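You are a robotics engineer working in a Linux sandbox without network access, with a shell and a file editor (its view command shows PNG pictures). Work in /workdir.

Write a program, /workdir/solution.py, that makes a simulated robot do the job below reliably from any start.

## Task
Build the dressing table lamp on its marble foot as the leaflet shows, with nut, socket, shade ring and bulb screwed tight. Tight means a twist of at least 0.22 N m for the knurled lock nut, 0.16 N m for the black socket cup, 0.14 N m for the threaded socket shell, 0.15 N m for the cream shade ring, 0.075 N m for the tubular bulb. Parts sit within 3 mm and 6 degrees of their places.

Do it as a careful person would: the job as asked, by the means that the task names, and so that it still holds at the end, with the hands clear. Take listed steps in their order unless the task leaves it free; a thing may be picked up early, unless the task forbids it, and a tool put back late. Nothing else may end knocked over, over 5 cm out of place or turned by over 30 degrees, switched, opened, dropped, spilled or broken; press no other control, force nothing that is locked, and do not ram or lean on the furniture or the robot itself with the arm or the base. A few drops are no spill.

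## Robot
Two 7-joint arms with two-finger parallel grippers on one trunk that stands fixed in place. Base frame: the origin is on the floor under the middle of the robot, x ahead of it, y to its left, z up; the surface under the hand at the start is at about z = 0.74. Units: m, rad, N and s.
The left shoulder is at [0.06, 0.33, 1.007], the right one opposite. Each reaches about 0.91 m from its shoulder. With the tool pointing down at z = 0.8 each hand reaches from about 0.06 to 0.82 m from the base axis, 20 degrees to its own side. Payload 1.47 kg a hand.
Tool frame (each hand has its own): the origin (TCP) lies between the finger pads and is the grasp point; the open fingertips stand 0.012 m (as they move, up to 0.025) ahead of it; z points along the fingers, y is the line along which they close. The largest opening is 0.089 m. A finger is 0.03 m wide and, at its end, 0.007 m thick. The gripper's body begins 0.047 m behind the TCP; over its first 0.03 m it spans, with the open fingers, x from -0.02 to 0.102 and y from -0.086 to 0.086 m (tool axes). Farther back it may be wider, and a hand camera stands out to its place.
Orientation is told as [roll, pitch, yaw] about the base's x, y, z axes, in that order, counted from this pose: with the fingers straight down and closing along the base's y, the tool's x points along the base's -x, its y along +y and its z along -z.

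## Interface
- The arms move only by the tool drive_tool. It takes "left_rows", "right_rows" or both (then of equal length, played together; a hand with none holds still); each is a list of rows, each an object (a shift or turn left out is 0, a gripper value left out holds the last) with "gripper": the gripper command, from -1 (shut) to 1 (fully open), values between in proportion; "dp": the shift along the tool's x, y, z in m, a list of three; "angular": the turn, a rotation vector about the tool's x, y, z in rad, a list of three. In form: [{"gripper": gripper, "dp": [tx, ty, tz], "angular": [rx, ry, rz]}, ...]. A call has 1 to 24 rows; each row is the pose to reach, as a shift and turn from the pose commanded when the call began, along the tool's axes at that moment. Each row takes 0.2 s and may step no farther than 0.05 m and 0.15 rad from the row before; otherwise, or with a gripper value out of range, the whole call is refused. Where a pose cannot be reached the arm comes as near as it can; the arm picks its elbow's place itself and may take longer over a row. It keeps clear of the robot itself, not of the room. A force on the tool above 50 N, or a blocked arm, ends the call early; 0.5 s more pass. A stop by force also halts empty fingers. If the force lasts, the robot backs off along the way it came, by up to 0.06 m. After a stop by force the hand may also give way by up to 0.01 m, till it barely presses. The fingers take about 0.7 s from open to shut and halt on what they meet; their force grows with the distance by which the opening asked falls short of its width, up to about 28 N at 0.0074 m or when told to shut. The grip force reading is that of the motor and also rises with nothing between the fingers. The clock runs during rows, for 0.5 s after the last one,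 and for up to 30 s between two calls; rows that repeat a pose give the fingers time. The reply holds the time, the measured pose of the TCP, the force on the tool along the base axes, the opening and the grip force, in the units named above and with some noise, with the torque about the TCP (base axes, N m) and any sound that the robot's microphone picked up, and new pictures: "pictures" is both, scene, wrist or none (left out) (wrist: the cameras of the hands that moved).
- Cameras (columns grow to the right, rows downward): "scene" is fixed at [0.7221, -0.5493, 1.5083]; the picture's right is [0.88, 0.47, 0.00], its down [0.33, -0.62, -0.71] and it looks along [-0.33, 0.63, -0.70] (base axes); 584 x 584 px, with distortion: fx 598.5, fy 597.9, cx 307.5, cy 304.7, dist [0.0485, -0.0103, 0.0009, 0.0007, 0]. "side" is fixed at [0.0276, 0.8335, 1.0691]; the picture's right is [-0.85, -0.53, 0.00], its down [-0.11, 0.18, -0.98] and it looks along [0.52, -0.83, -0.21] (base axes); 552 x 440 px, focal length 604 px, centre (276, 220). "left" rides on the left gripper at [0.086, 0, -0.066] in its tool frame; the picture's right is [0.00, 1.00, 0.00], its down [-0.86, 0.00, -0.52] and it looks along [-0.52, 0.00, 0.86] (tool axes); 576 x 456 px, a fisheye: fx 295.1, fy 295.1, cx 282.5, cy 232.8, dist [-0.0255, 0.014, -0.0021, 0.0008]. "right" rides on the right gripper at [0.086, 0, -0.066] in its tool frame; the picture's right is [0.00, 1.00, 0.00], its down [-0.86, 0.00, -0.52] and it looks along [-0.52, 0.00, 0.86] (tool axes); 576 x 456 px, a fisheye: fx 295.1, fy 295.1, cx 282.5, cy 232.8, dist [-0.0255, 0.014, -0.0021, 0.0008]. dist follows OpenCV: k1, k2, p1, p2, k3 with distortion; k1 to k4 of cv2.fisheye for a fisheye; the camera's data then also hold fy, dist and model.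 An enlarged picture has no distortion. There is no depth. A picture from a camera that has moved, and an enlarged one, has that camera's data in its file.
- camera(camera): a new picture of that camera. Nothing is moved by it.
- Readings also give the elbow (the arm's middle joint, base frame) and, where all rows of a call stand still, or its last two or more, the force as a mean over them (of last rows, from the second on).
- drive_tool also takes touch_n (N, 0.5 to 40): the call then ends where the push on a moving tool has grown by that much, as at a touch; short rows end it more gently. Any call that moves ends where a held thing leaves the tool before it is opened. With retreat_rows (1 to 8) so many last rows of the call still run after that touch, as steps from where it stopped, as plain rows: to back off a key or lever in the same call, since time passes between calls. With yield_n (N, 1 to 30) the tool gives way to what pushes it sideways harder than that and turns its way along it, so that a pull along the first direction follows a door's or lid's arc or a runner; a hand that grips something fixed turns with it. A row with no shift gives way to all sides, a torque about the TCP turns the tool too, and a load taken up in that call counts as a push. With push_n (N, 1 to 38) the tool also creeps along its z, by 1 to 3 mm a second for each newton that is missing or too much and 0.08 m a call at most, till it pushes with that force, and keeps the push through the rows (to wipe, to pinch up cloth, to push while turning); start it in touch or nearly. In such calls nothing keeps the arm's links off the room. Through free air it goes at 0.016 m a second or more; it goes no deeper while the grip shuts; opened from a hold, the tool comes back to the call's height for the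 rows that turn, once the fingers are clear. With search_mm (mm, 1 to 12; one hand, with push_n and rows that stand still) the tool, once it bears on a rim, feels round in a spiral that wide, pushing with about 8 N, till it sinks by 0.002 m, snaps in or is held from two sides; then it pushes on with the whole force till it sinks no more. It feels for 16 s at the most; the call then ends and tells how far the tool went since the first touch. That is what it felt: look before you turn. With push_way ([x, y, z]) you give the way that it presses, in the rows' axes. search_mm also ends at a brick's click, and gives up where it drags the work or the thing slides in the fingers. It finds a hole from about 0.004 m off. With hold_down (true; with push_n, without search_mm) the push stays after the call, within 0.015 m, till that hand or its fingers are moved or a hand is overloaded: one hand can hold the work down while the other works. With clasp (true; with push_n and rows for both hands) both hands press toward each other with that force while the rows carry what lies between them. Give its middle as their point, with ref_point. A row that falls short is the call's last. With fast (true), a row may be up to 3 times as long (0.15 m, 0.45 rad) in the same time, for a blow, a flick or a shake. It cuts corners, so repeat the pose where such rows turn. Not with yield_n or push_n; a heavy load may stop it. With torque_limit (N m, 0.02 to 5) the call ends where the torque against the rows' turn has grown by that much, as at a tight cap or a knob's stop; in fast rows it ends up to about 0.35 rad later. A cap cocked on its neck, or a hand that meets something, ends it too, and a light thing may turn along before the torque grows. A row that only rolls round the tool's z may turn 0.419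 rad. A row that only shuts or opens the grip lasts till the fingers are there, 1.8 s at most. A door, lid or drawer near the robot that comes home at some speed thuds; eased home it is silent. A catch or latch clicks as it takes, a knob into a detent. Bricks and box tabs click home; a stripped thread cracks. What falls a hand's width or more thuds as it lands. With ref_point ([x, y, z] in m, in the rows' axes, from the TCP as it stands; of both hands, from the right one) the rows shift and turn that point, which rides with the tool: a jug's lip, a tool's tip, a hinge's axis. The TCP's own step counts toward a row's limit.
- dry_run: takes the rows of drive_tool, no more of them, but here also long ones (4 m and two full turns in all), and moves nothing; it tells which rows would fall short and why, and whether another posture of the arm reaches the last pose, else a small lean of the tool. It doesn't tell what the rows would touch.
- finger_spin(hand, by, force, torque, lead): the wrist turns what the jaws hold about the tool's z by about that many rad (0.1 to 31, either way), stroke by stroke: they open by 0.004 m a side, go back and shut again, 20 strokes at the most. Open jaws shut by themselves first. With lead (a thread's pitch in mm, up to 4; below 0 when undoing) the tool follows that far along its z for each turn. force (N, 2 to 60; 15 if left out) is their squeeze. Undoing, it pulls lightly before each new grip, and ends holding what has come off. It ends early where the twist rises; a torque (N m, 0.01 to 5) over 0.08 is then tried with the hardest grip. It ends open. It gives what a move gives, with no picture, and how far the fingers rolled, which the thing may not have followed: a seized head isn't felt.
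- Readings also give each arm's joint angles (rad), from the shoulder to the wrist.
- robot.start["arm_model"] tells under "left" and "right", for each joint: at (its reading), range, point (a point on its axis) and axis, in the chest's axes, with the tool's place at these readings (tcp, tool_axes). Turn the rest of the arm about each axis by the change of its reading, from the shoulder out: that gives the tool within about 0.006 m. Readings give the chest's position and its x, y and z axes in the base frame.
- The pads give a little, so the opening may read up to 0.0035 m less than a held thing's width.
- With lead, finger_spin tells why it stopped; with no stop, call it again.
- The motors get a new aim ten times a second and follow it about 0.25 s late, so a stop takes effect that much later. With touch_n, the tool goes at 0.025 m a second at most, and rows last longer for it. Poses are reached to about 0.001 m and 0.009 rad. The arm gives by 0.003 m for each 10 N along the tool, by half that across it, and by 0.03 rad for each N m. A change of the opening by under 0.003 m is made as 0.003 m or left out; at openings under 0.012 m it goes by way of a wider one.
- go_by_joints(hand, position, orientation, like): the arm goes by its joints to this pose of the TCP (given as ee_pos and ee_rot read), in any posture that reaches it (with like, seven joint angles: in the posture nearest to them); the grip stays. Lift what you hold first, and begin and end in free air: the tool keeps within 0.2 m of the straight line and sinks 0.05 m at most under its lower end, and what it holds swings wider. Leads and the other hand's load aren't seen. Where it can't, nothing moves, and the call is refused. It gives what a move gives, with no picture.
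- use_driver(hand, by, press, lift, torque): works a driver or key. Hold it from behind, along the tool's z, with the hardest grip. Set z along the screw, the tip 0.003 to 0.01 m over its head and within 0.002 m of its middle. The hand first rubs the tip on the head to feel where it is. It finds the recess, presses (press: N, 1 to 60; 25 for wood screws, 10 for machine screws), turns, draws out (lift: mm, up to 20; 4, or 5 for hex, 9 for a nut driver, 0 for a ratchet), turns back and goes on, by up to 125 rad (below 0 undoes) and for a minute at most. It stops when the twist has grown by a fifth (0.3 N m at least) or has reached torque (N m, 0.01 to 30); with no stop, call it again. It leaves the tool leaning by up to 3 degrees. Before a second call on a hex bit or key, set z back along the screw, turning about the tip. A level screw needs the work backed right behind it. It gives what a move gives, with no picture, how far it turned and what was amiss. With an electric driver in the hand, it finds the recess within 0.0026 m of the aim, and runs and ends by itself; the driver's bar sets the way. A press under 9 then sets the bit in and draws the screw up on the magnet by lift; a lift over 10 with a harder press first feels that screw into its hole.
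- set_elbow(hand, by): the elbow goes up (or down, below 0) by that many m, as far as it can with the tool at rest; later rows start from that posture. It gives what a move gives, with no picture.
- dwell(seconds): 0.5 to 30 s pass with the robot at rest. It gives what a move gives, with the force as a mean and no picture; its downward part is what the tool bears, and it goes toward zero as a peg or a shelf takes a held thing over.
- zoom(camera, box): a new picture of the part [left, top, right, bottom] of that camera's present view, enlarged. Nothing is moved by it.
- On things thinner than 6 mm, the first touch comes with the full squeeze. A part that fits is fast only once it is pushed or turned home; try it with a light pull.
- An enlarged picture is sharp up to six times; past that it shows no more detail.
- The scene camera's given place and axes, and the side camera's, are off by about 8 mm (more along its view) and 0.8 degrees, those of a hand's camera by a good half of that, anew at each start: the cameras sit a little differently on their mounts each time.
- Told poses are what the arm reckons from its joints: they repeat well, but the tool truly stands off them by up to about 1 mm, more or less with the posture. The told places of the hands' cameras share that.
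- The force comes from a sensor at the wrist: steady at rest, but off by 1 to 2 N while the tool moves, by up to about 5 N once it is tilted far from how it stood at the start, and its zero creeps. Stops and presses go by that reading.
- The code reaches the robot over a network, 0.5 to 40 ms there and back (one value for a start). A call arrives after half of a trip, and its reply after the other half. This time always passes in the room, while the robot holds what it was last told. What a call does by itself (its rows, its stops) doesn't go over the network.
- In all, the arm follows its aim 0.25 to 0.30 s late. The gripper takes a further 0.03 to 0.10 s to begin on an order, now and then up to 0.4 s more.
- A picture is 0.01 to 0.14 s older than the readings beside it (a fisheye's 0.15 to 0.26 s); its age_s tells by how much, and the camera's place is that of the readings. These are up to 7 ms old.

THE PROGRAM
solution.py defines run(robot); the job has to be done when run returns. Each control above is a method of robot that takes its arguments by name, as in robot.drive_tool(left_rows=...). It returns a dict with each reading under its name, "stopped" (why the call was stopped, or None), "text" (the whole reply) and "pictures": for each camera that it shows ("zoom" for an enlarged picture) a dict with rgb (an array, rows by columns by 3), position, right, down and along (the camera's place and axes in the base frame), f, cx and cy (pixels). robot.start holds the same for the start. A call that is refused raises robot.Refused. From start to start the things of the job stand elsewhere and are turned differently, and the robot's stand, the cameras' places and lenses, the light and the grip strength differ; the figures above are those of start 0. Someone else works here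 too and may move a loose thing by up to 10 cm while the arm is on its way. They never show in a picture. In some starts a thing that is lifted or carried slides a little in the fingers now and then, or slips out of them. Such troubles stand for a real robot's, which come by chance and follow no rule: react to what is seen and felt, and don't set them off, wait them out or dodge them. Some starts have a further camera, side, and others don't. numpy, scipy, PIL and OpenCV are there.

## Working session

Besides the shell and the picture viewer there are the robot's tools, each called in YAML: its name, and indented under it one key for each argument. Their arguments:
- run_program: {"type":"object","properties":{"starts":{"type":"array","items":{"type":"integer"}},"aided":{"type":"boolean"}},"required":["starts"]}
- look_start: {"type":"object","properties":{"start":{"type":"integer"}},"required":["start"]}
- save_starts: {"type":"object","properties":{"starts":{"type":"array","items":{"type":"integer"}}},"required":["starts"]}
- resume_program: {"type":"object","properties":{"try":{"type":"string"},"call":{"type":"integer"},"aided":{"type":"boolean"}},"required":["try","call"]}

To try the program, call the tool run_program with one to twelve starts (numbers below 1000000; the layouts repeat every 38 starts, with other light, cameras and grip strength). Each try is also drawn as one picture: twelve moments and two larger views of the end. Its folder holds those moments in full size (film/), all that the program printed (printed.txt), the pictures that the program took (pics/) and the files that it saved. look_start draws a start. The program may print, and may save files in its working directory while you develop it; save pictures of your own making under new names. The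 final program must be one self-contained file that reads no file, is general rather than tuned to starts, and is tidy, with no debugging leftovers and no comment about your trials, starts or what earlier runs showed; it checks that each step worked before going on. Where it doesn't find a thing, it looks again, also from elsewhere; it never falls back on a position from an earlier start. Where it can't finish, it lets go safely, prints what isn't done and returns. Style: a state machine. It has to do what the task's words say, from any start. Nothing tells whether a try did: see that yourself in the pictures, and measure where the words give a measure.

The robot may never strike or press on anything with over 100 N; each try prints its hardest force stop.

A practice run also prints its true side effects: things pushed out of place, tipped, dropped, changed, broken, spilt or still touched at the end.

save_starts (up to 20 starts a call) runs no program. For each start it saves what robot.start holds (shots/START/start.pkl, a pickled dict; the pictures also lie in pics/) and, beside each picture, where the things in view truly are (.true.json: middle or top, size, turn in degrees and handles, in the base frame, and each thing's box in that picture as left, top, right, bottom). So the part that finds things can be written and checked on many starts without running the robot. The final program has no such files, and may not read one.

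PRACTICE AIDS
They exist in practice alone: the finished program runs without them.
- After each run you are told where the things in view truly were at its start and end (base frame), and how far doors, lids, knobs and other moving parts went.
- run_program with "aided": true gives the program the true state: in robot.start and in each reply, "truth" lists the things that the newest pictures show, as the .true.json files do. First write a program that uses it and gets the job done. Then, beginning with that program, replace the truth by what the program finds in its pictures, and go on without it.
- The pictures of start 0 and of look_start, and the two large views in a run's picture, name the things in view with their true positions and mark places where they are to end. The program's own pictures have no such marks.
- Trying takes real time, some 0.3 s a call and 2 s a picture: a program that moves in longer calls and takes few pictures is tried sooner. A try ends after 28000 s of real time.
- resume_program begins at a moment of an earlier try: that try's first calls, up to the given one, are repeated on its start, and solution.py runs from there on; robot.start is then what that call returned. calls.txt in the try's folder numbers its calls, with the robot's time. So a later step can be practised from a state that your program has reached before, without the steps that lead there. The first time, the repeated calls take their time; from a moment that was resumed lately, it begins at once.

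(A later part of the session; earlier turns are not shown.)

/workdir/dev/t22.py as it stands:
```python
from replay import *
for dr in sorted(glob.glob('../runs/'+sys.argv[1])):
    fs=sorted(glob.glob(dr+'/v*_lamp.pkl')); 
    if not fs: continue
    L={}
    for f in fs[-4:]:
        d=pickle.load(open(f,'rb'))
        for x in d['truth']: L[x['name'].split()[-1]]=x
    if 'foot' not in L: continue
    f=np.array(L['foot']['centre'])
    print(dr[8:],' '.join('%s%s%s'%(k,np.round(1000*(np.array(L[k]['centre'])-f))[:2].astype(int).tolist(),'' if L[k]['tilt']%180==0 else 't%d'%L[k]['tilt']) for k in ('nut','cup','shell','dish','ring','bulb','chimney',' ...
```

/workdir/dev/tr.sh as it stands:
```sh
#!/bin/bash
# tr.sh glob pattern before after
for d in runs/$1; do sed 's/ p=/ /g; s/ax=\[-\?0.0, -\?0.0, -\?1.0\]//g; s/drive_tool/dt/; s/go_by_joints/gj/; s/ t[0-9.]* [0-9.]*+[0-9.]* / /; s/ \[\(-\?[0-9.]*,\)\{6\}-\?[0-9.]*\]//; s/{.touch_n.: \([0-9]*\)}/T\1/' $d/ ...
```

run_program:
  starts: [2,4,8,11,12,13,15,16,17,19,21,23]
  aided: true

```text
start 2: the program ran to its end; ended at 1232 s after 505 calls; force stops 0; side effects: none; picture: runs/021_start2/film.png
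truly, at the start (base frame, m): brass plinth middle [0.558, 0.119, 0.755], turned 21.0 degrees; teal ceramic ball middle [0.641, 0.13, 0.767], turned 65.0 degrees; brass spacer middle [0.62, 0.196, 0.754], turned -119.0 degrees; walnut drum middle [0.522, 0.207, 0.758], turned 89.0 degrees; brass spacer middle [0.419, 0.116, 0.754], turned 17.0 degrees; pink ceramic bead middle [0.346, 0.106, 0.76], turned 84.0 degrees; porcelain core middle [0.323, -0.222, 0.76], turned 151.0 degrees; brass gallery dish middle [0.359, -0.312, 0.754], turned 134.0 degrees; amber glass chimney middle [0.545, -0.175, 0.791], turned -113.0 degrees; brass crown middle [0.656, -0.03, 0.759], turned -145.0 degrees; knurled lock nut middle [0.378, 0.015, 0.754], turned -90.0 degrees; black socket cup middle [0.284, -0.064, 0.752], turned -121.0 degrees; threaded socket shell middle [0.602, -0.372, 0.758], turned 175.0 degrees; cream shade ring middle [0.666, -0.202, 0.749], turned -116.0 degrees; tubular bulb middle [0.605, -0.314, 0.783], turned -118.0 degrees; marble lamp foot middle [0.493, -0.035, 0.825], turned -90.0 degrees
truly, at the end (base frame, m): brass plinth middle [0.492, -0.036, 0.781], turned 21.0 degrees; teal ceramic ball middle [0.492, -0.036, 0.805], turned 65.0 degrees; brass spacer middle [0.493, -0.036, 0.828], turned -119.0 degrees; walnut drum middle [0.493, -0.036, 0.842], turned 89.0 degrees; brass spacer middle [0.493, -0.036, 0.856], turned 16.0 degrees; pink ceramic bead middle [0.492, -0.036, 0.872], turned 84.0 degrees; porcelain core middle [0.492, -0.035, 0.925], turned 109.0 degrees; brass gallery dish middle [0.493, -0.035, 0.928], turned 129.0 degrees; amber glass chimney middle [0.493, -0.034, 0.968], turned -113.0 degrees; brass crown middle [0.493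, -0.035, 1.018], turned -130.0 degrees; knurled lock nut middle [0.492, -0.036, 0.888], turned -110.0 degrees; black socket cup middle [0.492, -0.036, 0.906], turned -156.0 degrees; threaded socket shell middle [0.492, -0.036, 0.931], turned 175.0 degrees; cream shade ring middle [0.492, -0.036, 0.935], turned -125.0 degrees; tubular bulb middle [0.492, -0.035, 0.964], turned -120.0 degrees
The lamp is built.

start 4: the program ran to its end; ended at 1148 s after 461 calls; force stops 0; side effects: none; picture: runs/021_start4/film.png
truly, at the start (base frame, m): brass plinth middle [0.423, 0.172, 0.755], turned -44.0 degrees; teal ceramic ball middle [0.523, 0.115, 0.767], turned -90.0 degrees; brass spacer middle [0.394, 0.083, 0.754], turned 148.0 degrees; walnut drum middle [0.523, 0.205, 0.758], turned -90.0 degrees; brass spacer middle [0.406, 0.229, 0.754], turned -170.0 degrees; pink ceramic bead middle [0.458, 0.091, 0.76], turned -97.0 degrees; porcelain core middle [0.274, -0.215, 0.76], turned -138.0 degrees; brass gallery dish middle [0.351, -0.362, 0.751], turned -35.0 degrees; amber glass chimney middle [0.585, -0.148, 0.791], turned -150.0 degrees; brass crown middle [0.571, -0.003, 0.763], turned -176.0 degrees; knurled lock nut middle [0.583, 0.074, 0.754], turned 158.0 degrees; black socket cup middle [0.274, -0.055, 0.752], turned 165.0 degrees; threaded socket shell middle [0.422, -0.238, 0.767], turned 174.0 degrees; cream shade ring middle [0.58, -0.247, 0.758], turned -30.0 degrees; tubular bulb middle [0.611, -0.357, 0.774], turned 155.0 degrees; marble lamp foot middle [0.443, -0.035, 0.825], turned -90.0 degrees
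truly, at the end (base frame, m): brass plinth middle [0.443, -0.035, 0.781], turned -44.0 degrees; teal ceramic ball middle [0.443, -0.036, 0.805], turned -90.0 degrees; brass spacer middle [0.444, -0.035, 0.856], turned 148.0 degrees; walnut drum middle [0.444, -0.035, 0.842], turned -90.0 degrees; brass spacer middle [0.443, -0.035, 0.828], turned -171.0 degrees; pink ceramic bead middle [0.443, -0.035, 0.872], turned -96.0 degrees; porcelain core middle [0.443, -0.035, 0.925], turned -101.0 degrees; brass gallery dish middle [0.444, -0.035, 0.928], turned -18.0 degrees; amber glass chimney middle [0.444, -0.035, 0.968], turned -149.0 degrees; brass crown middle [0.444, -0.034, 1.018], turned -176.0 degrees; knurled lock nut middle [0.443, -0.035, 0.888], turned 136.0 degrees; black socket cup middle [0.443, -0.035, 0.906], turned 174.0 degrees; threaded socket shell middle [0.443, -0.035, 0.931], turned 174.0 degrees; cream shade ring middle [0.443, -0.035, 0.935], turned -40.0 degrees; tubular bulb middle [0.443, -0.035, 0.964], turned 153.0 degrees; yellow t-shirt middle [0.6, -0.578, 0.775], its own corners (two of the hem, then the upper outer ends) [[0.574, -0.536, 0.741], [0.611, -0.575, 0.741], [0.573, -0.691, 0.741], [0.564, -0.608, 0.741]], the middle of its top edge [0.579, -0.61, 0.798], 16% lying open
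The lamp is built.

start 8: the program ran to its end; ended at 1252 s after 535 calls; force stops 0; side effects: none; picture: runs/021_start8/film.png
truly, at the start (base frame, m): brass plinth middle [0.311, 0.245, 0.755], turned 107.0 degrees; teal ceramic ball middle [0.539, 0.216, 0.767], turned -134.0 degrees; brass spacer middle [0.287, 0.106, 0.751], turned 59.0 degrees; walnut drum middle [0.4, 0.167, 0.758], turned -93.0 degrees; brass spacer middle [0.451, 0.231, 0.754], turned 86.0 degrees; pink ceramic bead middle [0.606, 0.114, 0.756], turned 20.0 degrees; porcelain core middle [0.542, -0.047, 0.769], turned -88.0 degrees; brass gallery dish middle [0.539, -0.155, 0.754], turned 180.0 degrees; amber glass chimney middle [0.457, -0.11, 0.791], turned -179.0 degrees; brass crown middle [0.579, 0.019, 0.763], turned 2.0 degrees; knurled lock nut middle [0.324, 0.044, 0.754], turned -19.0 degrees; black socket cup middle [0.605, -0.055, 0.752], turned -12.0 degrees; threaded socket shell middle [0.633, -0.187, 0.758], turned -67.0 degrees; cream shade ring middle [0.471, -0.225, 0.758], turned 150.0 degrees; tubular bulb middle [0.33, -0.147, 0.783], turned -116.0 degrees; marble lamp foot middle [0.443, 0.015, 0.825], turned -90.0 degrees
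truly, at the end (base frame, m): brass plinth middle [0.443, 0.016, 0.781], turned 91.0 degrees; teal ceramic ball middle [0.443, 0.015, 0.805], turned -136.0 degrees; brass spacer middle [0.444, 0.014, 0.856], turned 116.0 degrees; walnut drum middle [0.443, 0.014, 0.842], turned -98.0 degrees; brass spacer middle [0.443, 0.014, 0.828], turned 86.0 degrees; pink ceramic bead middle [0.443, 0.014, 0.872], turned -87.0 degrees; porcelain core middle [0.443, 0.015, 0.925], turned -105.0 degrees; brass gallery dish middle [0.444, 0.014, 0.928], turned 171.0 degrees; amber glass chimney middle [0.444, 0.015, 0.968], turned -179.0 degrees; brass crown middle [0.445, 0.015, 1.018], turned 2.0 degrees; knurled lock nut middle [0.443, 0.015, 0.888], turned -32.0 degrees; black socket cup middle [0.443, 0.015, 0.906], turned -12.0 degrees; threaded socket shell middle [0.443, 0.015, 0.931], turned -69.0 degrees; cream shade ring middle [0.443, 0.015, 0.935], turned 133.0 degrees; tubular bulb middle [0.443, 0.015, 0.964], turned -116.0 degrees; yellow t-shirt middle [0.6, -0.528, 0.775], its own corners (two of the hem, then the upper outer ends) [[0.573, -0.486, 0.741], [0.61, -0.526, 0.741], [0.573, -0.641, 0.741], [0.564, -0.558, 0.741]], the middle of its top edge [0.579, -0.56, 0.798], 16% lying open
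Trouble: the pink bead has slid in the fingers.
The lamp is built.

start 11: the program ran to its end; ended at 838 s after 337 calls; force stops 0; side effects: none; picture: runs/021_start11/film.png
truly, at the start (base frame, m): brass plinth middle [0.328, 0.174, 0.755], turned 75.0 degrees; teal ceramic ball middle [0.556, 0.18, 0.763], turned -38.0 degrees; brass spacer middle [0.523, 0.015, 0.754], turned -149.0 degrees; walnut drum middle [0.437, 0.178, 0.758], turned 89.0 degrees; brass spacer middle [0.404, 0.121, 0.754], turned -113.0 degrees; pink ceramic bead middle [0.398, 0.056, 0.76], turned 147.0 degrees; porcelain core middle [0.516, -0.167, 0.769], turned 30.0 degrees; brass gallery dish middle [0.348, -0.311, 0.754], turned 34.0 degrees; amber glass chimney middle [0.483, -0.225, 0.791], turned -90.0 degrees; brass crown middle [0.55, -0.06, 0.761], turned 4.0 degrees; knurled lock nut middle [0.261, -0.074, 0.754], turned 31.0 degrees; black socket cup middle [0.225, -0.251, 0.752], turned -141.0 degrees; threaded socket shell middle [0.427, -0.28, 0.767], turned 83.0 degrees; cream shade ring middle [0.594, -0.292, 0.749], turned -157.0 degrees; tubular bulb middle [0.509, -0.392, 0.783], turned -161.0 degrees; marble lamp foot middle [0.393, -0.085, 0.825], turned -90.0 degrees
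truly, at the end (base frame, m): brass plinth middle [0.393, -0.085, 0.781], turned 105.0 degrees; teal ceramic ball middle [0.393, -0.086, 0.805], turned -119.0 degrees; brass spacer middle [0.393, -0.086, 0.828], turned -149.0 degrees; walnut drum middle [0.393, -0.086, 0.842], turned 89.0 degrees; brass spacer middle [0.393, -0.085, 0.856], turned -113.0 degrees; pink ceramic bead middle [0.393, -0.086, 0.872], turned 147.0 degrees; porcelain core middle [0.393, -0.085, 0.925], turned 47.0 degrees; brass gallery dish middle [0.348, -0.311, 0.754], turned 34.0 degrees; amber glass chimney middle [0.483, -0.225, 0.791], turned -90.0 degrees; brass crown middle [0.551, -0.06, 0.761], turned 5.0 degrees; knurled lock nut middle [0.393, -0.085, 0.888], turned 6.0 degrees; black socket cup middle [0.393, -0.085, 0.907], turned -132.0 degrees; threaded socket shell middle [0.393, -0.085, 0.931], turned 88.0 degrees; cream shade ring middle [0.594, -0.292, 0.749], turned -157.0 degrees; tubular bulb middle [0.509, -0.392, 0.783], turned -161.0 degrees; marble lamp foot middle [0.393, -0.085, 0.825], turned -90.0 degrees
Trouble: there is no free way for the right arm.
Trouble: there is no free way for the right arm.
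Trouble: there is no free way for the right arm.
Trouble: there is no free way for the right arm.
Trouble: there is no free way for the right arm.
Trouble: the gallery dish is hard to come by.
Trouble: there is no free way for the right arm.
Trouble: there is no free way for the right arm.
Trouble: there is no free way for the right arm.
Trouble: there is no free way for the right arm.
Trouble: there is no free way for the right arm.
Trouble: the gallery dish is hard to come by.
Trouble: there is no free way for the right arm.
Trouble: there is no free way for the right arm.
Trouble: there is no free way for the right arm.
Trouble: there is no free way for the right arm.
Trouble: there is no free way for the right arm.
Trouble: there is no free way for the right arm.
Trouble: there is no free way for the right arm.
Trouble: there is no free way for the right arm.
Trouble: there is no free way for the right arm.
Trouble: there is no free way for the right arm.
Trouble: there is no free way for the right arm.
Trouble: there is no free way for the right arm.
Trouble: there is no free way for the right arm.
Not done: gallery dish, shade ring, bulb, glass chimney, brass crown

start 12: the program ran to its end; ended at 1277 s after 517 calls; force stops 0; side effects: none; picture: runs/021_start12/film.png
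truly, at the start (base frame, m): brass plinth middle [0.293, 0.205, 0.755], turned -90.0 degrees; teal ceramic ball middle [0.436, 0.132, 0.767], turned 11.0 degrees; brass spacer middle [0.237, 0.148, 0.751], turned -72.0 degrees; walnut drum middle [0.42, 0.208, 0.758], turned -137.0 degrees; brass spacer middle [0.509, 0.001, 0.754], turned 29.0 degrees; pink ceramic bead middle [0.308, 0.086, 0.76], turned 126.0 degrees; porcelain core middle [0.38, -0.15, 0.769], turned 138.0 degrees; brass gallery dish middle [0.554, -0.251, 0.751], turned -17.0 degrees; amber glass chimney middle [0.535, -0.063, 0.791], turned 135.0 degrees; brass crown middle [0.55, 0.157, 0.761], turned -30.0 degrees; knurled lock nut middle [0.369, 0.108, 0.754], turned -94.0 degrees; black socket cup middle [0.224, -0.029, 0.752], turned 80.0 degrees; threaded socket shell middle [0.41, -0.294, 0.767], turned 18.0 degrees; cream shade ring middle [0.272, -0.353, 0.756], turned -7.0 degrees; tubular bulb middle [0.472, -0.247, 0.783], turned 105.0 degrees; marble lamp foot middle [0.393, -0.035, 0.825], turned -90.0 degrees
truly, at the end (base frame, m): brass plinth middle [0.392, -0.036, 0.781], turned -90.0 degrees; teal ceramic ball middle [0.393, -0.035, 0.805], turned 7.0 degrees; brass spacer middle [0.393, -0.036, 0.856], turned 21.0 degrees; walnut drum middle [0.393, -0.036, 0.842], turned -137.0 degrees; brass spacer middle [0.393, -0.035, 0.828], turned 29.0 degrees; pink ceramic bead middle [0.393, -0.036, 0.872], turned 126.0 degrees; porcelain core middle [0.393, -0.035, 0.925], turned 166.0 degrees; brass gallery dish middle [0.393, -0.035, 0.928], turned 83.0 degrees; amber glass chimney middle [0.393, -0.037, 0.968], turned 135.0 degrees; brass crown middle [0.393, -0.038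, 1.018], turned -39.0 degrees; knurled lock nut middle [0.393, -0.035, 0.888], turned -111.0 degrees; black socket cup middle [0.393, -0.035, 0.906], turned 80.0 degrees; threaded socket shell middle [0.393, -0.035, 0.931], turned 18.0 degrees; cream shade ring middle [0.393, -0.035, 0.935], turned -25.0 degrees; tubular bulb middle [0.393, -0.035, 0.964], turned 105.0 degrees; yellow t-shirt middle [0.55, -0.578, 0.775], its own corners (two of the hem, then the upper outer ends) [[0.524, -0.536, 0.741], [0.561, -0.575, 0.741], [0.523, -0.691, 0.741], [0.514, -0.608, 0.741]], the middle of its top edge [0.529, -0.61, 0.798], 16% lying open
Trouble: the teal ball is not where it was.
The lamp is built.

start 13: the program ran to its end; ended at 1124 s after 468 calls; force stops 0; side effects: none; picture: runs/021_start13/film.png
truly, at the start (base frame, m): brass plinth middle [0.443, 0.205, 0.755], turned -90.0 degrees; teal ceramic ball middle [0.621, 0.192, 0.767], turned 18.0 degrees; brass spacer middle [0.397, 0.228, 0.754], turned 91.0 degrees; walnut drum middle [0.705, 0.178, 0.755], turned 158.0 degrees; brass spacer middle [0.539, 0.201, 0.754], turned 50.0 degrees; pink ceramic bead middle [0.505, 0.145, 0.76], turned -58.0 degrees; porcelain core middle [0.548, -0.151, 0.769], turned 163.0 degrees; brass gallery dish middle [0.525, -0.279, 0.754], turned 84.0 degrees; amber glass chimney middle [0.68, -0.098, 0.791], turned 45.0 degrees; brass crown middle [0.661, 0.085, 0.763], turned 176.0 degrees; knurled lock nut middle [0.552, 0.087, 0.754], turned -36.0 degrees; black socket cup middle [0.428, -0.115, 0.761], turned 22.0 degrees; threaded socket shell middle [0.418, -0.206, 0.767], turned 57.0 degrees; cream shade ring middle [0.422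, -0.382, 0.749], turned 140.0 degrees; tubular bulb middle [0.613, -0.224, 0.783], turned -4.0 degrees; marble lamp foot middle [0.543, -0.035, 0.825], turned -90.0 degrees
truly, at the end (base frame, m): brass plinth middle [0.543, -0.034, 0.781], turned -30.0 degrees; teal ceramic ball middle [0.543, -0.035, 0.805], turned 18.0 degrees; brass spacer middle [0.544, -0.035, 0.856], turned 93.0 degrees; walnut drum middle [0.544, -0.035, 0.842], turned 153.0 degrees; brass spacer middle [0.543, -0.035, 0.828], turned 51.0 degrees; pink ceramic bead middle [0.544, -0.035, 0.872], turned -57.0 degrees; porcelain core middle [0.543, -0.035, 0.925], turned -163.0 degrees; brass gallery dish middle [0.544, -0.035, 0.928], turned 76.0 degrees; amber glass chimney middle [0.544, -0.035, 0.968], turned 45.0 degrees; brass crown middle [0.545, -0.035, 1.018], turned 176.0 degrees; knurled lock nut middle [0.543, -0.035, 0.888], turned -47.0 degrees; black socket cup middle [0.543, -0.035, 0.906], turned 22.0 degrees; threaded socket shell middle [0.543, -0.035, 0.931], turned 53.0 degrees; cream shade ring middle [0.543, -0.035, 0.935], turned 128.0 degrees; tubular bulb middle [0.543, -0.035, 0.964], turned -5.0 degrees
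Trouble: the fingers missed the socket shell.
Trouble: the socket shell is not where it was.
The lamp is built.

start 15: the program ran to its end; ended at 1230 s after 519 calls; force stops 0; side effects: none; picture: runs/021_start15/film.png
truly, at the start (base frame, m): brass plinth middle [0.383, 0.258, 0.755], turned 24.0 degrees; teal ceramic ball middle [0.601, 0.132, 0.767], turned 85.0 degrees; brass spacer middle [0.371, 0.18, 0.754], turned -124.0 degrees; walnut drum middle [0.622, 0.262, 0.758], turned 135.0 degrees; brass spacer middle [0.515, 0.167, 0.754], turned -60.0 degrees; pink ceramic bead middle [0.656, 0.194, 0.756], turned 98.0 degrees; porcelain core middle [0.328, -0.084, 0.76], turned -8.0 degrees; brass gallery dish middle [0.402, -0.361, 0.745], turned -145.0 degrees; amber glass chimney middle [0.617, 0.002, 0.791], turned 66.0 degrees; brass crown middle [0.442, 0.168, 0.763], turned -26.0 degrees; knurled lock nut middle [0.354, 0.093, 0.754], turned -90.0 degrees; black socket cup middle [0.439, -0.104, 0.761], turned 176.0 degrees; threaded socket shell middle [0.636, -0.182, 0.767], turned -169.0 degrees; cream shade ring middle [0.653, -0.255, 0.756], turned 132.0 degrees; tubular bulb middle [0.448, -0.179, 0.783], turned 172.0 degrees; marble lamp foot middle [0.493, 0.015, 0.825], turned -90.0 degrees
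truly, at the end (base frame, m): brass plinth middle [0.493, 0.014, 0.781], turned 53.0 degrees; teal ceramic ball middle [0.493, 0.014, 0.805], turned 85.0 degrees; brass spacer middle [0.493, 0.014, 0.856], turned -53.0 degrees; walnut drum middle [0.493, 0.014, 0.842], turned 134.0 degrees; brass spacer middle [0.494, 0.014, 0.828], turned -60.0 degrees; pink ceramic bead middle [0.493, 0.014, 0.872], turned 95.0 degrees; porcelain core middle [0.493, 0.014, 0.925], turned -3.0 degrees; brass gallery dish middle [0.494, 0.014, 0.928], turned -148.0 degrees; amber glass chimney middle [0.494, 0.013, 0.968], turned 67.0 degrees; brass crown middle [0.494, 0.013, 1.018], turned -25.0 degrees; knurled lock nut middle [0.493, 0.014, 0.888], turned -106.0 degrees; black socket cup middle [0.493, 0.014, 0.906], turned -179.0 degrees; threaded socket shell middle [0.493, 0.014, 0.931], turned -168.0 degrees; cream shade ring middle [0.493, 0.014, 0.935], turned -125.0 degrees; tubular bulb middle [0.493, 0.014, 0.964], turned 171.0 degrees
Trouble: the brass spacer is not where it was.
The lamp is built.

start 16: the program ran to its end; ended at 1339 s after 557 calls; force stops 0; side effects: none; picture: runs/021_start16/film.png
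truly, at the start (base frame, m): brass plinth middle [0.351, 0.066, 0.755], turned 130.0 degrees; teal ceramic ball middle [0.52, 0.034, 0.767], turned -14.0 degrees; brass spacer middle [0.647, 0.133, 0.752], turned -157.0 degrees; walnut drum middle [0.485, 0.177, 0.758], turned 110.0 degrees; brass spacer middle [0.41, 0.03, 0.754], turned -96.0 degrees; pink ceramic bead middle [0.364, -0.054, 0.76], turned -176.0 degrees; porcelain core middle [0.327, -0.281, 0.76], turned 84.0 degrees; brass gallery dish middle [0.429, -0.244, 0.754], turned 0.0 degrees; amber glass chimney middle [0.527, -0.234, 0.791], turned 19.0 degrees; brass crown middle [0.661, 0.049, 0.758], turned 72.0 degrees; knurled lock nut middle [0.494, 0.114, 0.754], turned 98.0 degrees; black socket cup middle [0.698, -0.184, 0.752], turned -73.0 degrees; threaded socket shell middle [0.483, -0.324, 0.767], turned 147.0 degrees; cream shade ring middle [0.657, -0.339, 0.755], turned 170.0 degrees; tubular bulb middle [0.678, -0.252, 0.774], turned 165.0 degrees; marble lamp foot middle [0.493, -0.085, 0.825], turned -90.0 degrees
truly, at the end (base frame, m): brass plinth middle [0.493, -0.085, 0.781], turned 160.0 degrees; teal ceramic ball middle [0.493, -0.085, 0.805], turned -14.0 degrees; brass spacer middle [0.493, -0.085, 0.856], turned -113.0 degrees; walnut drum middle [0.493, -0.085, 0.842], turned 110.0 degrees; brass spacer middle [0.493, -0.085, 0.828], turned -96.0 degrees; pink ceramic bead middle [0.493, -0.085, 0.872], turned -177.0 degrees; porcelain core middle [0.493, -0.085, 0.925], turned 111.0 degrees; brass gallery dish middle [0.493, -0.084, 0.928], turned 5.0 degrees; amber glass chimney middle [0.494, -0.084, 0.968], turned 19.0 degrees; brass crown middle [0.493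, -0.084, 1.018], turned 139.0 degrees; knurled lock nut middle [0.493, -0.085, 0.888], turned 157.0 degrees; black socket cup middle [0.493, -0.085, 0.906], turned -154.0 degrees; threaded socket shell middle [0.493, -0.085, 0.931], turned 157.0 degrees; cream shade ring middle [0.493, -0.085, 0.935], turned -179.0 degrees; tubular bulb middle [0.493, -0.085, 0.964], turned 163.0 degrees
Trouble: there is no way to take the lock nut.
The lamp is built.

start 17: the program ran to its end; ended at 1191 s after 489 calls; force stops 0; side effects: none; picture: runs/021_start17/film.png
truly, at the start (base frame, m): brass plinth middle [0.278, 0.134, 0.755], turned 139.0 degrees; teal ceramic ball middle [0.456, 0.03, 0.767], turned -2.0 degrees; brass spacer middle [0.239, 0.048, 0.752], turned 42.0 degrees; walnut drum middle [0.531, 0.139, 0.758], turned 100.0 degrees; brass spacer middle [0.383, 0.118, 0.754], turned -104.0 degrees; pink ceramic bead middle [0.311, 0.048, 0.76], turned -129.0 degrees; porcelain core middle [0.562, -0.119, 0.76], turned 9.0 degrees; brass gallery dish middle [0.299, -0.418, 0.75], turned 68.0 degrees; amber glass chimney middle [0.511, -0.222, 0.791], turned -28.0 degrees; brass crown middle [0.554, 0.053, 0.76], turned 133.0 degrees; knurled lock nut middle [0.245, -0.012, 0.754], turned 155.0 degrees; black socket cup middle [0.278, -0.219, 0.761], turned -142.0 degrees; threaded socket shell middle [0.528, -0.339, 0.767], turned -79.0 degrees; cream shade ring middle [0.4, -0.342, 0.758], turned 158.0 degrees; tubular bulb middle [0.536, -0.413, 0.774], turned 1.0 degrees; marble lamp foot middle [0.393, -0.085, 0.825], turned -90.0 degrees
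truly, at the end (base frame, m): brass plinth middle [0.393, -0.085, 0.781], turned 139.0 degrees; teal ceramic ball middle [0.393, -0.085, 0.805], turned -1.0 degrees; brass spacer middle [0.393, -0.085, 0.856], turned 27.0 degrees; walnut drum middle [0.393, -0.085, 0.842], turned 100.0 degrees; brass spacer middle [0.393, -0.085, 0.828], turned -104.0 degrees; pink ceramic bead middle [0.393, -0.085, 0.872], turned -129.0 degrees; porcelain core middle [0.393, -0.085, 0.925], turned 40.0 degrees; brass gallery dish middle [0.393, -0.084, 0.928], turned 65.0 degrees; amber glass chimney middle [0.393, -0.084, 0.968], turned -29.0 degrees; brass crown middle [0.393, -0.084, 1.018], turned 116.0 degrees; knurled lock nut middle [0.393, -0.085, 0.888], turned 136.0 degrees; black socket cup middle [0.393, -0.085, 0.906], turned -136.0 degrees; threaded socket shell middle [0.393, -0.085, 0.931], turned -81.0 degrees; cream shade ring middle [0.393, -0.085, 0.935], turned 145.0 degrees; tubular bulb middle [0.393, -0.085, 0.964], turned -5.0 degrees; yellow t-shirt middle [0.55, -0.628, 0.775], its own corners (two of the hem, then the upper outer ends) [[0.524, -0.586, 0.741], [0.561, -0.625, 0.741], [0.523, -0.741, 0.741], [0.514, -0.658, 0.741]], the middle of its top edge [0.529, -0.66, 0.798], 16% lying open
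The lamp is built.

start 19: the program ran to its end; ended at 1203 s after 485 calls; force stops 0; side effects: none; picture: runs/021_start19/film.png
truly, at the start (base frame, m): brass plinth middle [0.45, 0.209, 0.755], turned 114.0 degrees; teal ceramic ball middle [0.624, 0.007, 0.767], turned 131.0 degrees; brass spacer middle [0.355, 0.152, 0.754], turned -171.0 degrees; walnut drum middle [0.336, 0.212, 0.756], turned -88.0 degrees; brass spacer middle [0.64, 0.171, 0.754], turned -92.0 degrees; pink ceramic bead middle [0.536, 0.209, 0.76], turned -152.0 degrees; porcelain core middle [0.538, -0.134, 0.769], turned 37.0 degrees; brass gallery dish middle [0.391, -0.309, 0.754], turned -115.0 degrees; amber glass chimney middle [0.613, -0.106, 0.791], turned -35.0 degrees; brass crown middle [0.652, 0.11, 0.76], turned 125.0 degrees; knurled lock nut middle [0.378, 0.015, 0.754], turned -90.0 degrees; black socket cup middle [0.364, -0.101, 0.761], turned 118.0 degrees; threaded socket shell middle [0.694, -0.206, 0.758], turned -157.0 degrees; cream shade ring middle [0.506, -0.239, 0.758], turned 166.0 degrees; tubular bulb middle [0.623, -0.388, 0.774], turned -74.0 degrees; marble lamp foot middle [0.493, -0.035, 0.825], turned -90.0 degrees
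truly, at the end (base frame, m): brass plinth middle [0.492, -0.035, 0.781], turned 144.0 degrees; teal ceramic ball middle [0.493, -0.035, 0.805], turned 131.0 degrees; brass spacer middle [0.493, -0.035, 0.856], turned -171.0 degrees; walnut drum middle [0.493, -0.035, 0.842], turned -31.0 degrees; brass spacer middle [0.493, -0.034, 0.828], turned -92.0 degrees; pink ceramic bead middle [0.493, -0.034, 0.872], turned -152.0 degrees; porcelain core middle [0.493, -0.035, 0.925], turned 23.0 degrees; brass gallery dish middle [0.494, -0.035, 0.928], turned -118.0 degrees; amber glass chimney middle [0.494, -0.035, 0.968], turned -34.0 degrees; brass crown middle [0.495, -0.034, 1.018], turned -158.0 degrees; knurled lock nut middle [0.493, -0.035, 0.888], turned -98.0 degrees; black socket cup middle [0.493, -0.035, 0.906], turned 118.0 degrees; threaded socket shell middle [0.493, -0.035, 0.931], turned -156.0 degrees; cream shade ring middle [0.493, -0.035, 0.935], turned 157.0 degrees; tubular bulb middle [0.493, -0.035, 0.964], turned -76.0 degrees
The lamp is built.

start 21: the program ran to its end; ended at 1176 s after 480 calls; force stops 0; side effects: none; picture: runs/021_start21/film.png
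truly, at the start (base frame, m): brass plinth middle [0.289, 0.028, 0.755], turned -158.0 degrees; teal ceramic ball middle [0.458, 0.032, 0.767], turned -107.0 degrees; brass spacer middle [0.35, 0.119, 0.754], turned -61.0 degrees; walnut drum middle [0.497, 0.115, 0.758], turned -118.0 degrees; brass spacer middle [0.391, 0.073, 0.754], turned -66.0 degrees; pink ceramic bead middle [0.357, -0.006, 0.76], turned -109.0 degrees; porcelain core middle [0.531, -0.191, 0.769], turned -17.0 degrees; brass gallery dish middle [0.387, -0.376, 0.754], turned -135.0 degrees; amber glass chimney middle [0.537, -0.27, 0.791], turned -25.0 degrees; brass crown middle [0.554, -0.064, 0.76], turned -34.0 degrees; knurled lock nut middle [0.27, -0.129, 0.754], turned 119.0 degrees; black socket cup middle [0.444, -0.262, 0.761], turned -116.0 degrees; threaded socket shell middle [0.325, -0.465, 0.758], turned 138.0 degrees; cream shade ring middle [0.506, -0.435, 0.758], turned 145.0 degrees; tubular bulb middle [0.539, -0.368, 0.783], turned -176.0 degrees; marble lamp foot middle [0.393, -0.135, 0.825], turned -90.0 degrees
truly, at the end (base frame, m): brass plinth middle [0.393, -0.135, 0.781], turned -159.0 degrees; teal ceramic ball middle [0.393, -0.135, 0.805], turned -107.0 degrees; brass spacer middle [0.392, -0.135, 0.856], turned 81.0 degrees; walnut drum middle [0.393, -0.135, 0.842], turned -119.0 degrees; brass spacer middle [0.393, -0.134, 0.828], turned -67.0 degrees; pink ceramic bead middle [0.393, -0.135, 0.872], turned -108.0 degrees; porcelain core middle [0.393, -0.135, 0.925], turned -31.0 degrees; brass gallery dish middle [0.393, -0.136, 0.928], turned -145.0 degrees; amber glass chimney middle [0.394, -0.136, 0.968], turned -24.0 degrees; brass crown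 middle [0.394, -0.137, 1.018], turned 14.0 degrees; knurled lock nut middle [0.393, -0.135, 0.888], turned 105.0 degrees; black socket cup middle [0.393, -0.135, 0.906], turned -116.0 degrees; threaded socket shell middle [0.393, -0.135, 0.931], turned 138.0 degrees; cream shade ring middle [0.393, -0.135, 0.935], turned 132.0 degrees; tubular bulb middle [0.393, -0.135, 0.964], turned -175.0 degrees; yellow t-shirt middle [0.55, -0.678, 0.775], its own corners (two of the hem, then the upper outer ends) [[0.524, -0.636, 0.741], [0.561, -0.675, 0.741], [0.523, -0.791, 0.741], [0.514, -0.708, 0.741]], the middle of its top edge [0.529, -0.71, 0.798], 16% lying open
Trouble: the fingers missed the brass spacer.
Trouble: the brass spacer is not where it was.
The lamp is built.

start 23: the program ran to its end; ended at 1256 s after 506 calls; force stops 0; side effects: none; picture: runs/021_start23/film.png
truly, at the start (base frame, m): brass plinth middle [0.3, 0.214, 0.755], turned 42.0 degrees; teal ceramic ball middle [0.61, 0.189, 0.763], turned -15.0 degrees; brass spacer middle [0.289, 0.148, 0.752], turned 23.0 degrees; walnut drum middle [0.401, 0.178, 0.758], turned -9.0 degrees; brass spacer middle [0.385, 0.114, 0.754], turned -106.0 degrees; pink ceramic bead middle [0.458, 0.095, 0.76], turned 28.0 degrees; porcelain core middle [0.581, -0.11, 0.769], turned -131.0 degrees; brass gallery dish middle [0.545, -0.231, 0.754], turned 3.0 degrees; amber glass chimney middle [0.667, 0.088, 0.763], turned 83.0 degrees; brass crown middle [0.558, 0.008, 0.763], turned 0.0 degrees; knurled lock nut middle [0.471, 0.169, 0.754], turned 99.0 degrees; black socket cup middle [0.301, -0.159, 0.761], turned 0.0 degrees; threaded socket shell middle [0.474,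 -0.197, 0.767], turned -116.0 degrees; cream shade ring middle [0.461, -0.282, 0.758], turned -72.0 degrees; tubular bulb middle [0.51, -0.339, 0.783], turned -24.0 degrees; marble lamp foot middle [0.443, -0.035, 0.825], turned -90.0 degrees
truly, at the end (base frame, m): brass plinth middle [0.442, -0.035, 0.781], turned 42.0 degrees; teal ceramic ball middle [0.442, -0.035, 0.805], turned -83.0 degrees; brass spacer middle [0.442, -0.035, 0.856], turned 80.0 degrees; walnut drum middle [0.443, -0.036, 0.842], turned -10.0 degrees; brass spacer middle [0.443, -0.035, 0.828], turned -107.0 degrees; pink ceramic bead middle [0.443, -0.036, 0.872], turned 26.0 degrees; porcelain core middle [0.443, -0.035, 0.925], turned 174.0 degrees; brass gallery dish middle [0.443, -0.035, 0.928], turned 0.0 degrees; amber glass chimney middle [0.444, -0.035, 0.968], turned -7.0 degrees; brass crown middle [0.444, -0.035, 1.018], turned 0.0 degrees; knurled lock nut middle [0.443, -0.035, 0.888], turned 78.0 degrees; black socket cup middle [0.443, -0.035, 0.906], turned -1.0 degrees; threaded socket shell middle [0.443, -0.035, 0.931], turned -116.0 degrees; cream shade ring middle [0.443, -0.035, 0.935], turned -87.0 degrees; tubular bulb middle [0.443, -0.035, 0.964], turned -26.0 degrees; yellow t-shirt middle [0.6, -0.578, 0.775], its own corners (two of the hem, then the upper outer ends) [[0.574, -0.536, 0.741], [0.611, -0.575, 0.741], [0.573, -0.691, 0.741], [0.564, -0.608, 0.741]], the middle of its top edge [0.579, -0.61, 0.798], 16% lying open
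The lamp is built.
```

```bash
cd /workdir; grep -h TWIST runs/021*/log.txt | cut -c1-330; dev/tr.sh '021_start11' 'APPROACH gallery dish troubles [01]$' 7 4 200; cd dev; python3 t22.py '021*' | cut -c1-200
```

```text
# TWIST bulb ['core', 'cup', 'shell', 'ring', 'bulb'] 0.000:co-2,bu-1 0.000:co-4,bu-3 0.000:co-5,bu-5 0.000:co-7,bu-6 0.000:co-8,bu-8 -0.010:co-10,bu-10 -0.040:co-12,bu-11 -0.130:co-14,bu-13 -0.140:co-14,bu-15 -0.130:co-14,bu-17 -0.140:co-14,bu-18 -0.140:co-14,bu-20 -0.120:co-14,bu-22 -0.120:co-14,bu-23 -0.110:co-13,bu-25 -0.100
# TWIST bulb ['core', 'cup', 'shell', 'ring', 'bulb'] 0.000:co-2,bu-2 0.000:co-3,bu-3 0.000:co-5,bu-5 0.000:co-7,bu-7 0.000:co-9,bu-9 -0.010:co-10,bu-10 -0.060:co-12,bu-12 -0.120:co-13,bu-14 -0.130:co-13,bu-15 -0.140:co-13,bu-17 -0.140:co-13,bu-19 -0.130:co-13,bu-20 -0.130:co-13,bu-22 -0.110:co-13,bu-24 -0.090:co-13,bu-26 -0.090
# TWIST bulb ['core', 'cup', 'shell', 'ring', 'bulb'] 0.000:co-2,bu-1 0.000:co-3,bu-3 0.000:co-5,bu-4 0.000:co-7,bu-6 0.000:co-9,bu-8 -0.010:co-10,bu-10 -0.050:co-12,ri-1,bu-11 -0.110:co-13,ri-1,bu-13 -0.120:co-13,ri-1,bu-15 -0.110:co-13,ri-1,bu-16 -0.110:co-13,ri-1,bu-18 -0.110:co-13,ri-1,bu-20 -0.090:co-12,ri-1,bu-22 -0.070:co
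# TWIST bulb ['core', 'cup', 'shell', 'ring', 'bulb'] 0.000:co-2,bu-2 0.000:co-3,bu-4 0.010:co-5,bu-6 0.000:co-7,bu-7 -0.010:co-9,bu-9 -0.020:co-10,sh-1,bu-11 -0.070:co-12,sh-1,bu-12 -0.120:co-13,sh-1,bu-14 -0.130:co-14,sh-1,bu-16 -0.140:co-14,sh-1,bu-17 -0.140:co-14,sh-1,bu-19 -0.140:co-14,sh-1,bu-21 -0.130:co-13,sh-1,bu-22 -0.
# TWIST bulb ['core', 'cup', 'shell', 'ring', 'bulb'] 0.000:co-2,bu-2 0.000:co-3,bu-4 0.000:co-5,bu-5 0.000:co-7,bu-7 -0.010:co-8,bu-9 -0.010:co-10,bu-10 -0.050:co-12,bu-12 -0.130:co-13,ri-1,bu-14 -0.140:co-14,ri-1,bu-15 -0.140:co-14,ri-1,bu-17 -0.140:co-14,ri-1,bu-19 -0.130:co-14,ri-1,bu-20 -0.130:co-13,ri-1,bu-22 -0.120:co-13,
# TWIST bulb ['core', 'cup', 'shell', 'ring', 'bulb'] -0.010:co-2,bu-2 -0.010:co-4,bu-4 -0.010:co-5,bu-6 -0.010:co-7,bu-7 0.000:co-9,bu-9 -0.020:co-10,ri-1,bu-11 -0.080:co-12,ri-1,bu-13 -0.130:co-13,ri-1,bu-14 -0.140:co-14,ri-1,bu-16 -0.150:co-14,ri-1,bu-17 -0.140:co-14,ri-1,bu-19 -0.140:co-14,ri-1,bu-21 -0.130:co-13,ri-1,bu-23 
# TWIST bulb ['core', 'cup', 'shell', 'ring', 'bulb'] 0.000:co-2,bu-2 0.000:co-4,bu-3 0.000:co-6,bu-5 0.000:co-8,bu-7 -0.010:co-9,bu-8 -0.010:co-11,bu-10 -0.070:co-12,bu-12 -0.120:co-14,cu-1,bu-14 -0.140:co-14,cu-1,bu-15 -0.130:co-14,cu-1,bu-17 -0.140:co-14,cu-1,bu-19 -0.130:co-14,cu-1,bu-20 -0.130:co-14,cu-1,bu-22 -0.110:co-14,
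# TWIST bulb ['core', 'cup', 'shell', 'ring', 'bulb'] 0.000:co-2,bu-1 0.000:co-3,bu-3 0.010:co-5,bu-5 0.000:co-7,bu-6 0.000:co-9,bu-8 -0.010:co-10,bu-10 -0.070:co-12,bu-12 -0.120:co-13,bu-13 -0.130:co-14,bu-15 -0.140:co-14,bu-17 -0.140:co-14,bu-18 -0.130:co-14,bu-20 -0.120:co-13,bu-22 -0.110:co-13,bu-24 -0.100:co-13,bu-25 -0.090
# TWIST bulb ['core', 'cup', 'shell', 'ring', 'bulb'] 0.000:co-1,bu-2 0.010:co-3,bu-4 0.000:co-5,bu-6 0.000:co-7,bu-7 0.000:co-9,bu-9 -0.010:co-10,bu-11 -0.060:co-12,bu-12 -0.120:co-13,bu-14 -0.130:co-13,bu-16 -0.130:co-13,bu-18 -0.130:co-13,bu-19 -0.130:co-13,bu-21 -0.120:co-13,bu-23 -0.110:co-13,bu-24 -0.100:co-13,bu-26 -0.090
# TWIST bulb ['core', 'cup', 'shell', 'ring', 'bulb'] 0.000:co-2,bu-2 0.000:co-3,bu-4 -0.010:co-5,bu-6 0.000:co-7,bu-7 -0.010:co-8,bu-9 -0.020:co-10,bu-11 -0.070:co-12,bu-12 -0.130:co-13,bu-14 -0.150:co-13,bu-16 -0.140:co-13,bu-17 -0.140:co-14,bu-19 -0.140:co-13,bu-21 -0.130:co-13,bu-22 -0.120:co-13,bu-24 -0.110:co-13,bu-26 -0.1
# TWIST bulb ['core', 'cup', 'shell', 'ring', 'bulb'] -0.010:co-2,bu-2 0.000:co-3,bu-4 0.010:co-5,bu-5 0.000:co-7,bu-7 -0.010:co-8,bu-9 -0.020:co-10,bu-10 -0.090:co-12,bu-12 -0.120:co-13,bu-14 -0.130:co-13,bu-16 -0.140:co-13,bu-17 -0.130:co-13,bu-19 -0.130:co-13,bu-21 -0.120:co-13,bu-23 -0.110:co-13,bu-24 -0.100:co-12,bu-26 -0.0
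11: 307 finger_spin r {'by': 21.991148575128552, 'lead': 1.5, 'torque': 0.175} [0.3922,-0.0857,0.9516] [-0.003,-0.009,1.08] [-0.3,-0.1,-0.6] 0.0402  ['fingers rolled: 18.326', 'strokes: 7']
11: 308 dt r  [0.3924,-0.0856,0.9517] [0.005,-0.004,1.079] [-0.3,0.0,-0.4] 0.0402  
11: 309 finger_spin r {'by': 9.42477796076938, 'lead': 1.5, 'torque': 0.175} [0.3923,-0.0852,0.9517] [-0.004,0.004,0.735] [-0.1,-0.2,-0.5] 0.0386 the twist at the wrist rose to the torque asked for ['fing
11: # ===== CHECK socket shell troubles 0
11: 310 dt r  [0.392,-0.0855,0.9938] [-0.004,0.004,0.735] [-0.2,-0.1,-0.5] 0.0386  
11: # lamp shell [392.7, -85.2, 931.0]  m=0.67 -> shell [393.1, -85.9, 931.0]  m=0.80 ERR [0.1, -0.9, -0.0] tilt 0/0 yaw 88.0
11: # ===== CHOOSE gallery dish troubles 0
11: # ===== APPROACH gallery dish troubles 0
11: # grasp left [ 0.3463 -0.3085  0.772 ] [ 3.14 -0.    0.  ] firm 4.8 open 72
11: # !!!!! TROUBLE there is no free way for the right arm
11: # ===== RECOVER gallery dish troubles 1
11: 312 dt r  [0.392,-0.0855,0.9937] [-0.004,0.004,0.735] [-0.1,-0.2,-0.3] 0.0722  
11: 313 dt r  [0.392,-0.0855,0.9937] [-0.004,0.004,0.735] [-0.2,-0.3,-0.4] 0.0722  
11: # ===== CHOOSE gallery dish troubles 1
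11: # ===== APPROACH gallery dish troubles 1
11: # grasp left [ 0.3463 -0.3085  0.772 ] [ 2.6164 -0.      0.    ] firm 4.8 open 72
11: # !!!!! TROUBLE there is no free way for the right arm
11: # ===== RECOVER gallery dish troubles 2
11: 314 dt r  [0.392,-0.0855,0.9937] [-0.004,0.004,0.735] [0.0,-0.2,-0.4] 0.0722  
021_start11 nut[0, 0] cup[0, 0] shell[0, 0] dish[-45, -226] ring[201, -207] bulb[116, -307] chimney[90, -140] crown[158, 25]t24
021_start12 nut[0, 0] cup[0, 0] shell[0, 0] dish[0, 0] ring[0, 0] bulb[0, 0] chimney[0, -2] crown[0, -3]
021_start13 nut[0, 0] cup[0, 0] shell[0, 0] dish[1, 0] ring[0, 0] bulb[0, 0] chimney[1, 0] crown[2, 0]
021_start15 nut[0, 0] cup[0, 0] shell[0, 0] dish[1, 0] ring[0, 0] bulb[0, 0] chimney[1, -1] crown[1, -1]
021_start16 nut[0, 0] cup[0, 0] shell[0, 0] dish[0, 1] ring[0, 0] bulb[0, 0] chimney[1, 1] crown[0, 1]
021_start17 nut[0, 0] cup[0, 0] shell[0, 0] dish[0, 1] ring[0, 0] bulb[0, 0] chimney[0, 1] crown[0, 1]
021_start19 nut[0, 0] cup[0, 0] shell[0, 0] dish[1, 0] ring[0, 0] bulb[0, 0] chimney[1, 0] crown[2, 1]
021_start2 nut[0, 0] cup[0, 0] shell[0, 0] dish[1, 1] ring[0, 0] bulb[0, 1] chimney[1, 2] crown[1, 1]
021_start21 nut[0, 0] cup[0, 0] shell[0, 0] dish[0, -1] ring[0, 0] bulb[0, 0] chimney[1, -1] crown[1, -2]
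021_start23 nut[0, 0] cup[0, 0] shell[0, 0] dish[0, 0] ring[0, 0] bulb[0, 0] chimney[1, 0] crown[1, 0]
021_start4 nut[0, 0] cup[0, 0] shell[0, 0] dish[1, 0] ring[0, 0] bulb[0, 0] chimney[1, 0] crown[1, 1]
021_start8 nut[0, 0] cup[0, 0] shell[0, 0] dish[1, -1] ring[0, 0] bulb[0, 0] chimney[1, 0] crown[2, 0]
```

```bash
cd /workdir; dev/tr.sh '021_start12' 'ALIGN glass chimney' 0 46 200 | grep -v "CHOOSE\|grasp\| gj " | cut -c5-170; grep -h "^# cal" runs/021_start12/log.txt | cut -c1-200
```

```text
# ===== ALIGN glass chimney troubles 0
449 dt r  [0.5349,-0.0634,1.0999] [-0.002,-0.002,-2.358] [0.2,-0.4,-0.8] 0.048  
451 dt r  [0.3927,-0.0343,1.1117] [-0.002,0.0,-2.358] [0.3,-0.3,-0.8] 0.048  
# load chimney [0.2, 0.0, 30.8]  m=0.00 -> chimney [0.2, 0.5, 31.0] ax=[0.003, -0.003, -1.0] m=0.83 ERR [0.1, -0.5, -0.3] tilt 0/0 yaw 135.0
# lamp dish [393.4, -35.8, 928.0]  m=0.86 -> dish [393.1, -35.7, 928.0]  m=0.91 ERR [0.1, -0.7, -0.0] tilt 0/0 yaw 83.0
# ===== PUT_ON glass chimney troubles 0
454 dt r  [0.3928,-0.0355,1.0759] [-0.002,0.0,-2.358] [0.2,-0.4,-0.7] 0.048  
455 dt r T8 [0.3926,-0.0354,1.0388] [-0.002,-0.002,-2.358] [0.0,-0.2,-0.7] 0.048  
456 dt r T8 [0.3928,-0.0351,1.0037] [-0.002,-0.002,-2.358] [0.4,-0.4,-0.8] 0.048  
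457 dt r T8 [0.3931,-0.035,0.9988] [-0.003,0.002,-2.358] [0.4,-0.3,2.6] 0.048  
458 dt r  [0.3926,-0.0352,0.9969] [-0.003,0.002,-2.358] [-0.1,-0.3,-0.1] 0.0643  
# ===== CHECK glass chimney troubles 0
459 dt r  [0.3925,-0.0352,1.0518] [-0.003,0.002,-2.358] [0.2,-0.4,-0.1] 0.0643  
# lamp chimney [393.2, -34.8, 968.5]  m=0.83 -> chimney [393.6, -35.2, 968.5]  m=0.81 ERR [0.6, -0.2, 0.5] tilt 0/0 yaw 135.0
# ===== APPROACH brass crown troubles 0
461 dt r  [0.3925,-0.0353,1.0773] [-0.003,0.002,-2.358] [0.4,0.1,-0.1] 0.0643  
463 dt r  [0.3003,-0.5198,1.0999] [-0.002,0.002,-3.138] [0.4,-0.2,-0.2] 0.0643  
465 dt l  [0.5617,0.1576,1.0478] [0.0,-0.468,-3.14] [-0.2,-0.6,0.1] 0.0296  
466 dt l  [0.561,0.1575,0.8225] [0.0,-0.468,-3.142] [-0.2,-0.7,0.0] 0.0296  
# examine crown [550.1, 157.3, 761.1] ax=[0.451, 0.002, 0.893] m=0.81 -> crown [552.3, 157.6, 760.2] ax=[0.373, 0.002, 0.928] m=0.89 ERR [-0.7, 0.6, 0.2] tilt 22/22 y
# ===== PICK brass crown troubles 0
468 dt l  [0.5612,0.1579,0.8228] [0.002,-0.383,-3.142] [-0.3,-0.8,0.0] 0.0296  
469 dt l T6 [0.5616,0.1579,0.7834] [0.002,-0.383,-3.14] [-0.2,-0.7,0.0] 0.0296  
470 dt l  [0.5617,0.1579,0.7835] [0.002,-0.383,-3.14] [0.0,-1.0,0.4] 0.0141  
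471 dt l  [0.5621,0.1578,0.8218] [0.002,-0.383,-3.14] [-0.1,-0.8,-0.5] 0.0141  
# ===== SET_DOWN brass crown troubles 0
472 dt l  [0.5621,0.1576,0.8969] [0.002,-0.383,-3.14] [-0.1,-0.7,-0.5] 0.0141  
474 dt l  [0.4996,0.2318,0.8208] [-0.004,0.0,2.925] [-0.3,-0.7,-0.5] 0.0141  
# load crown [0.0, 0.0, 25.1]  m=0.00 -> crown [-0.2, -0.4, 25.2]  m=0.87 ERR [-0.5, 1.3, -0.4] tilt 0/0 yaw -39.0
476 dt l  [0.4997,0.2318,0.8209] [-0.004,0.0,2.925] [-0.3,-0.7,-0.5] 0.0141  
477 dt l T4 [0.4999,0.2316,0.7878] [-0.004,0.0,2.925] [0.1,-0.8,0.1] 0.0141 stopped in row 19 (left hand): TOUCH 
478 dt l  [0.4999,0.2316,0.7877] [-0.004,0.0,2.925] [-0.2,-0.7,0.0] 0.0296  
479 dt l  [0.4998,0.2318,0.8226] [-0.004,0.0,2.925] [-0.4,-0.7,-0.1] 0.0296  
# ===== APPROACH brass crown troubles 0
480 dt l  [0.4994,0.2315,0.8725] [-0.002,0.0,2.925] [-0.1,-0.8,0.0] 0.0296  
482 dt l  [0.4997,0.2322,0.8204] [-0.004,0.0,2.925] [-0.2,-0.7,-0.1] 0.0296  
# examine crown [499.8, 232.1, 763.0]  m=0.87 -> crown [499.6, 231.9, 762.9]  m=0.86 ERR [-0.4, 0.9, -0.1] tilt 0/0 yaw -39.0
# ===== PICK brass crown troubles 0
# cal 6 foot p=[393.4, -35.5, 825.5] ax=[0.0, 0.0, 1.0] m=0.75 [-0.0024 -0.0018 -0.0024  0.0079  0.0015  0.0042] ERR [0.4, -0.5, 0.5] tilt 0/0 yaw -90.0
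# cal 6 foot p=[392.9, -34.4, 825.5] ax=[-0.0, 0.0, 1.0] m=0.72 [ 0.0038 -0.0027  0.0003 -0.0008 -0.0004 -0.0014] ERR [-0.1, 0.6, 0.5] tilt 0/0 yaw -90.0
```

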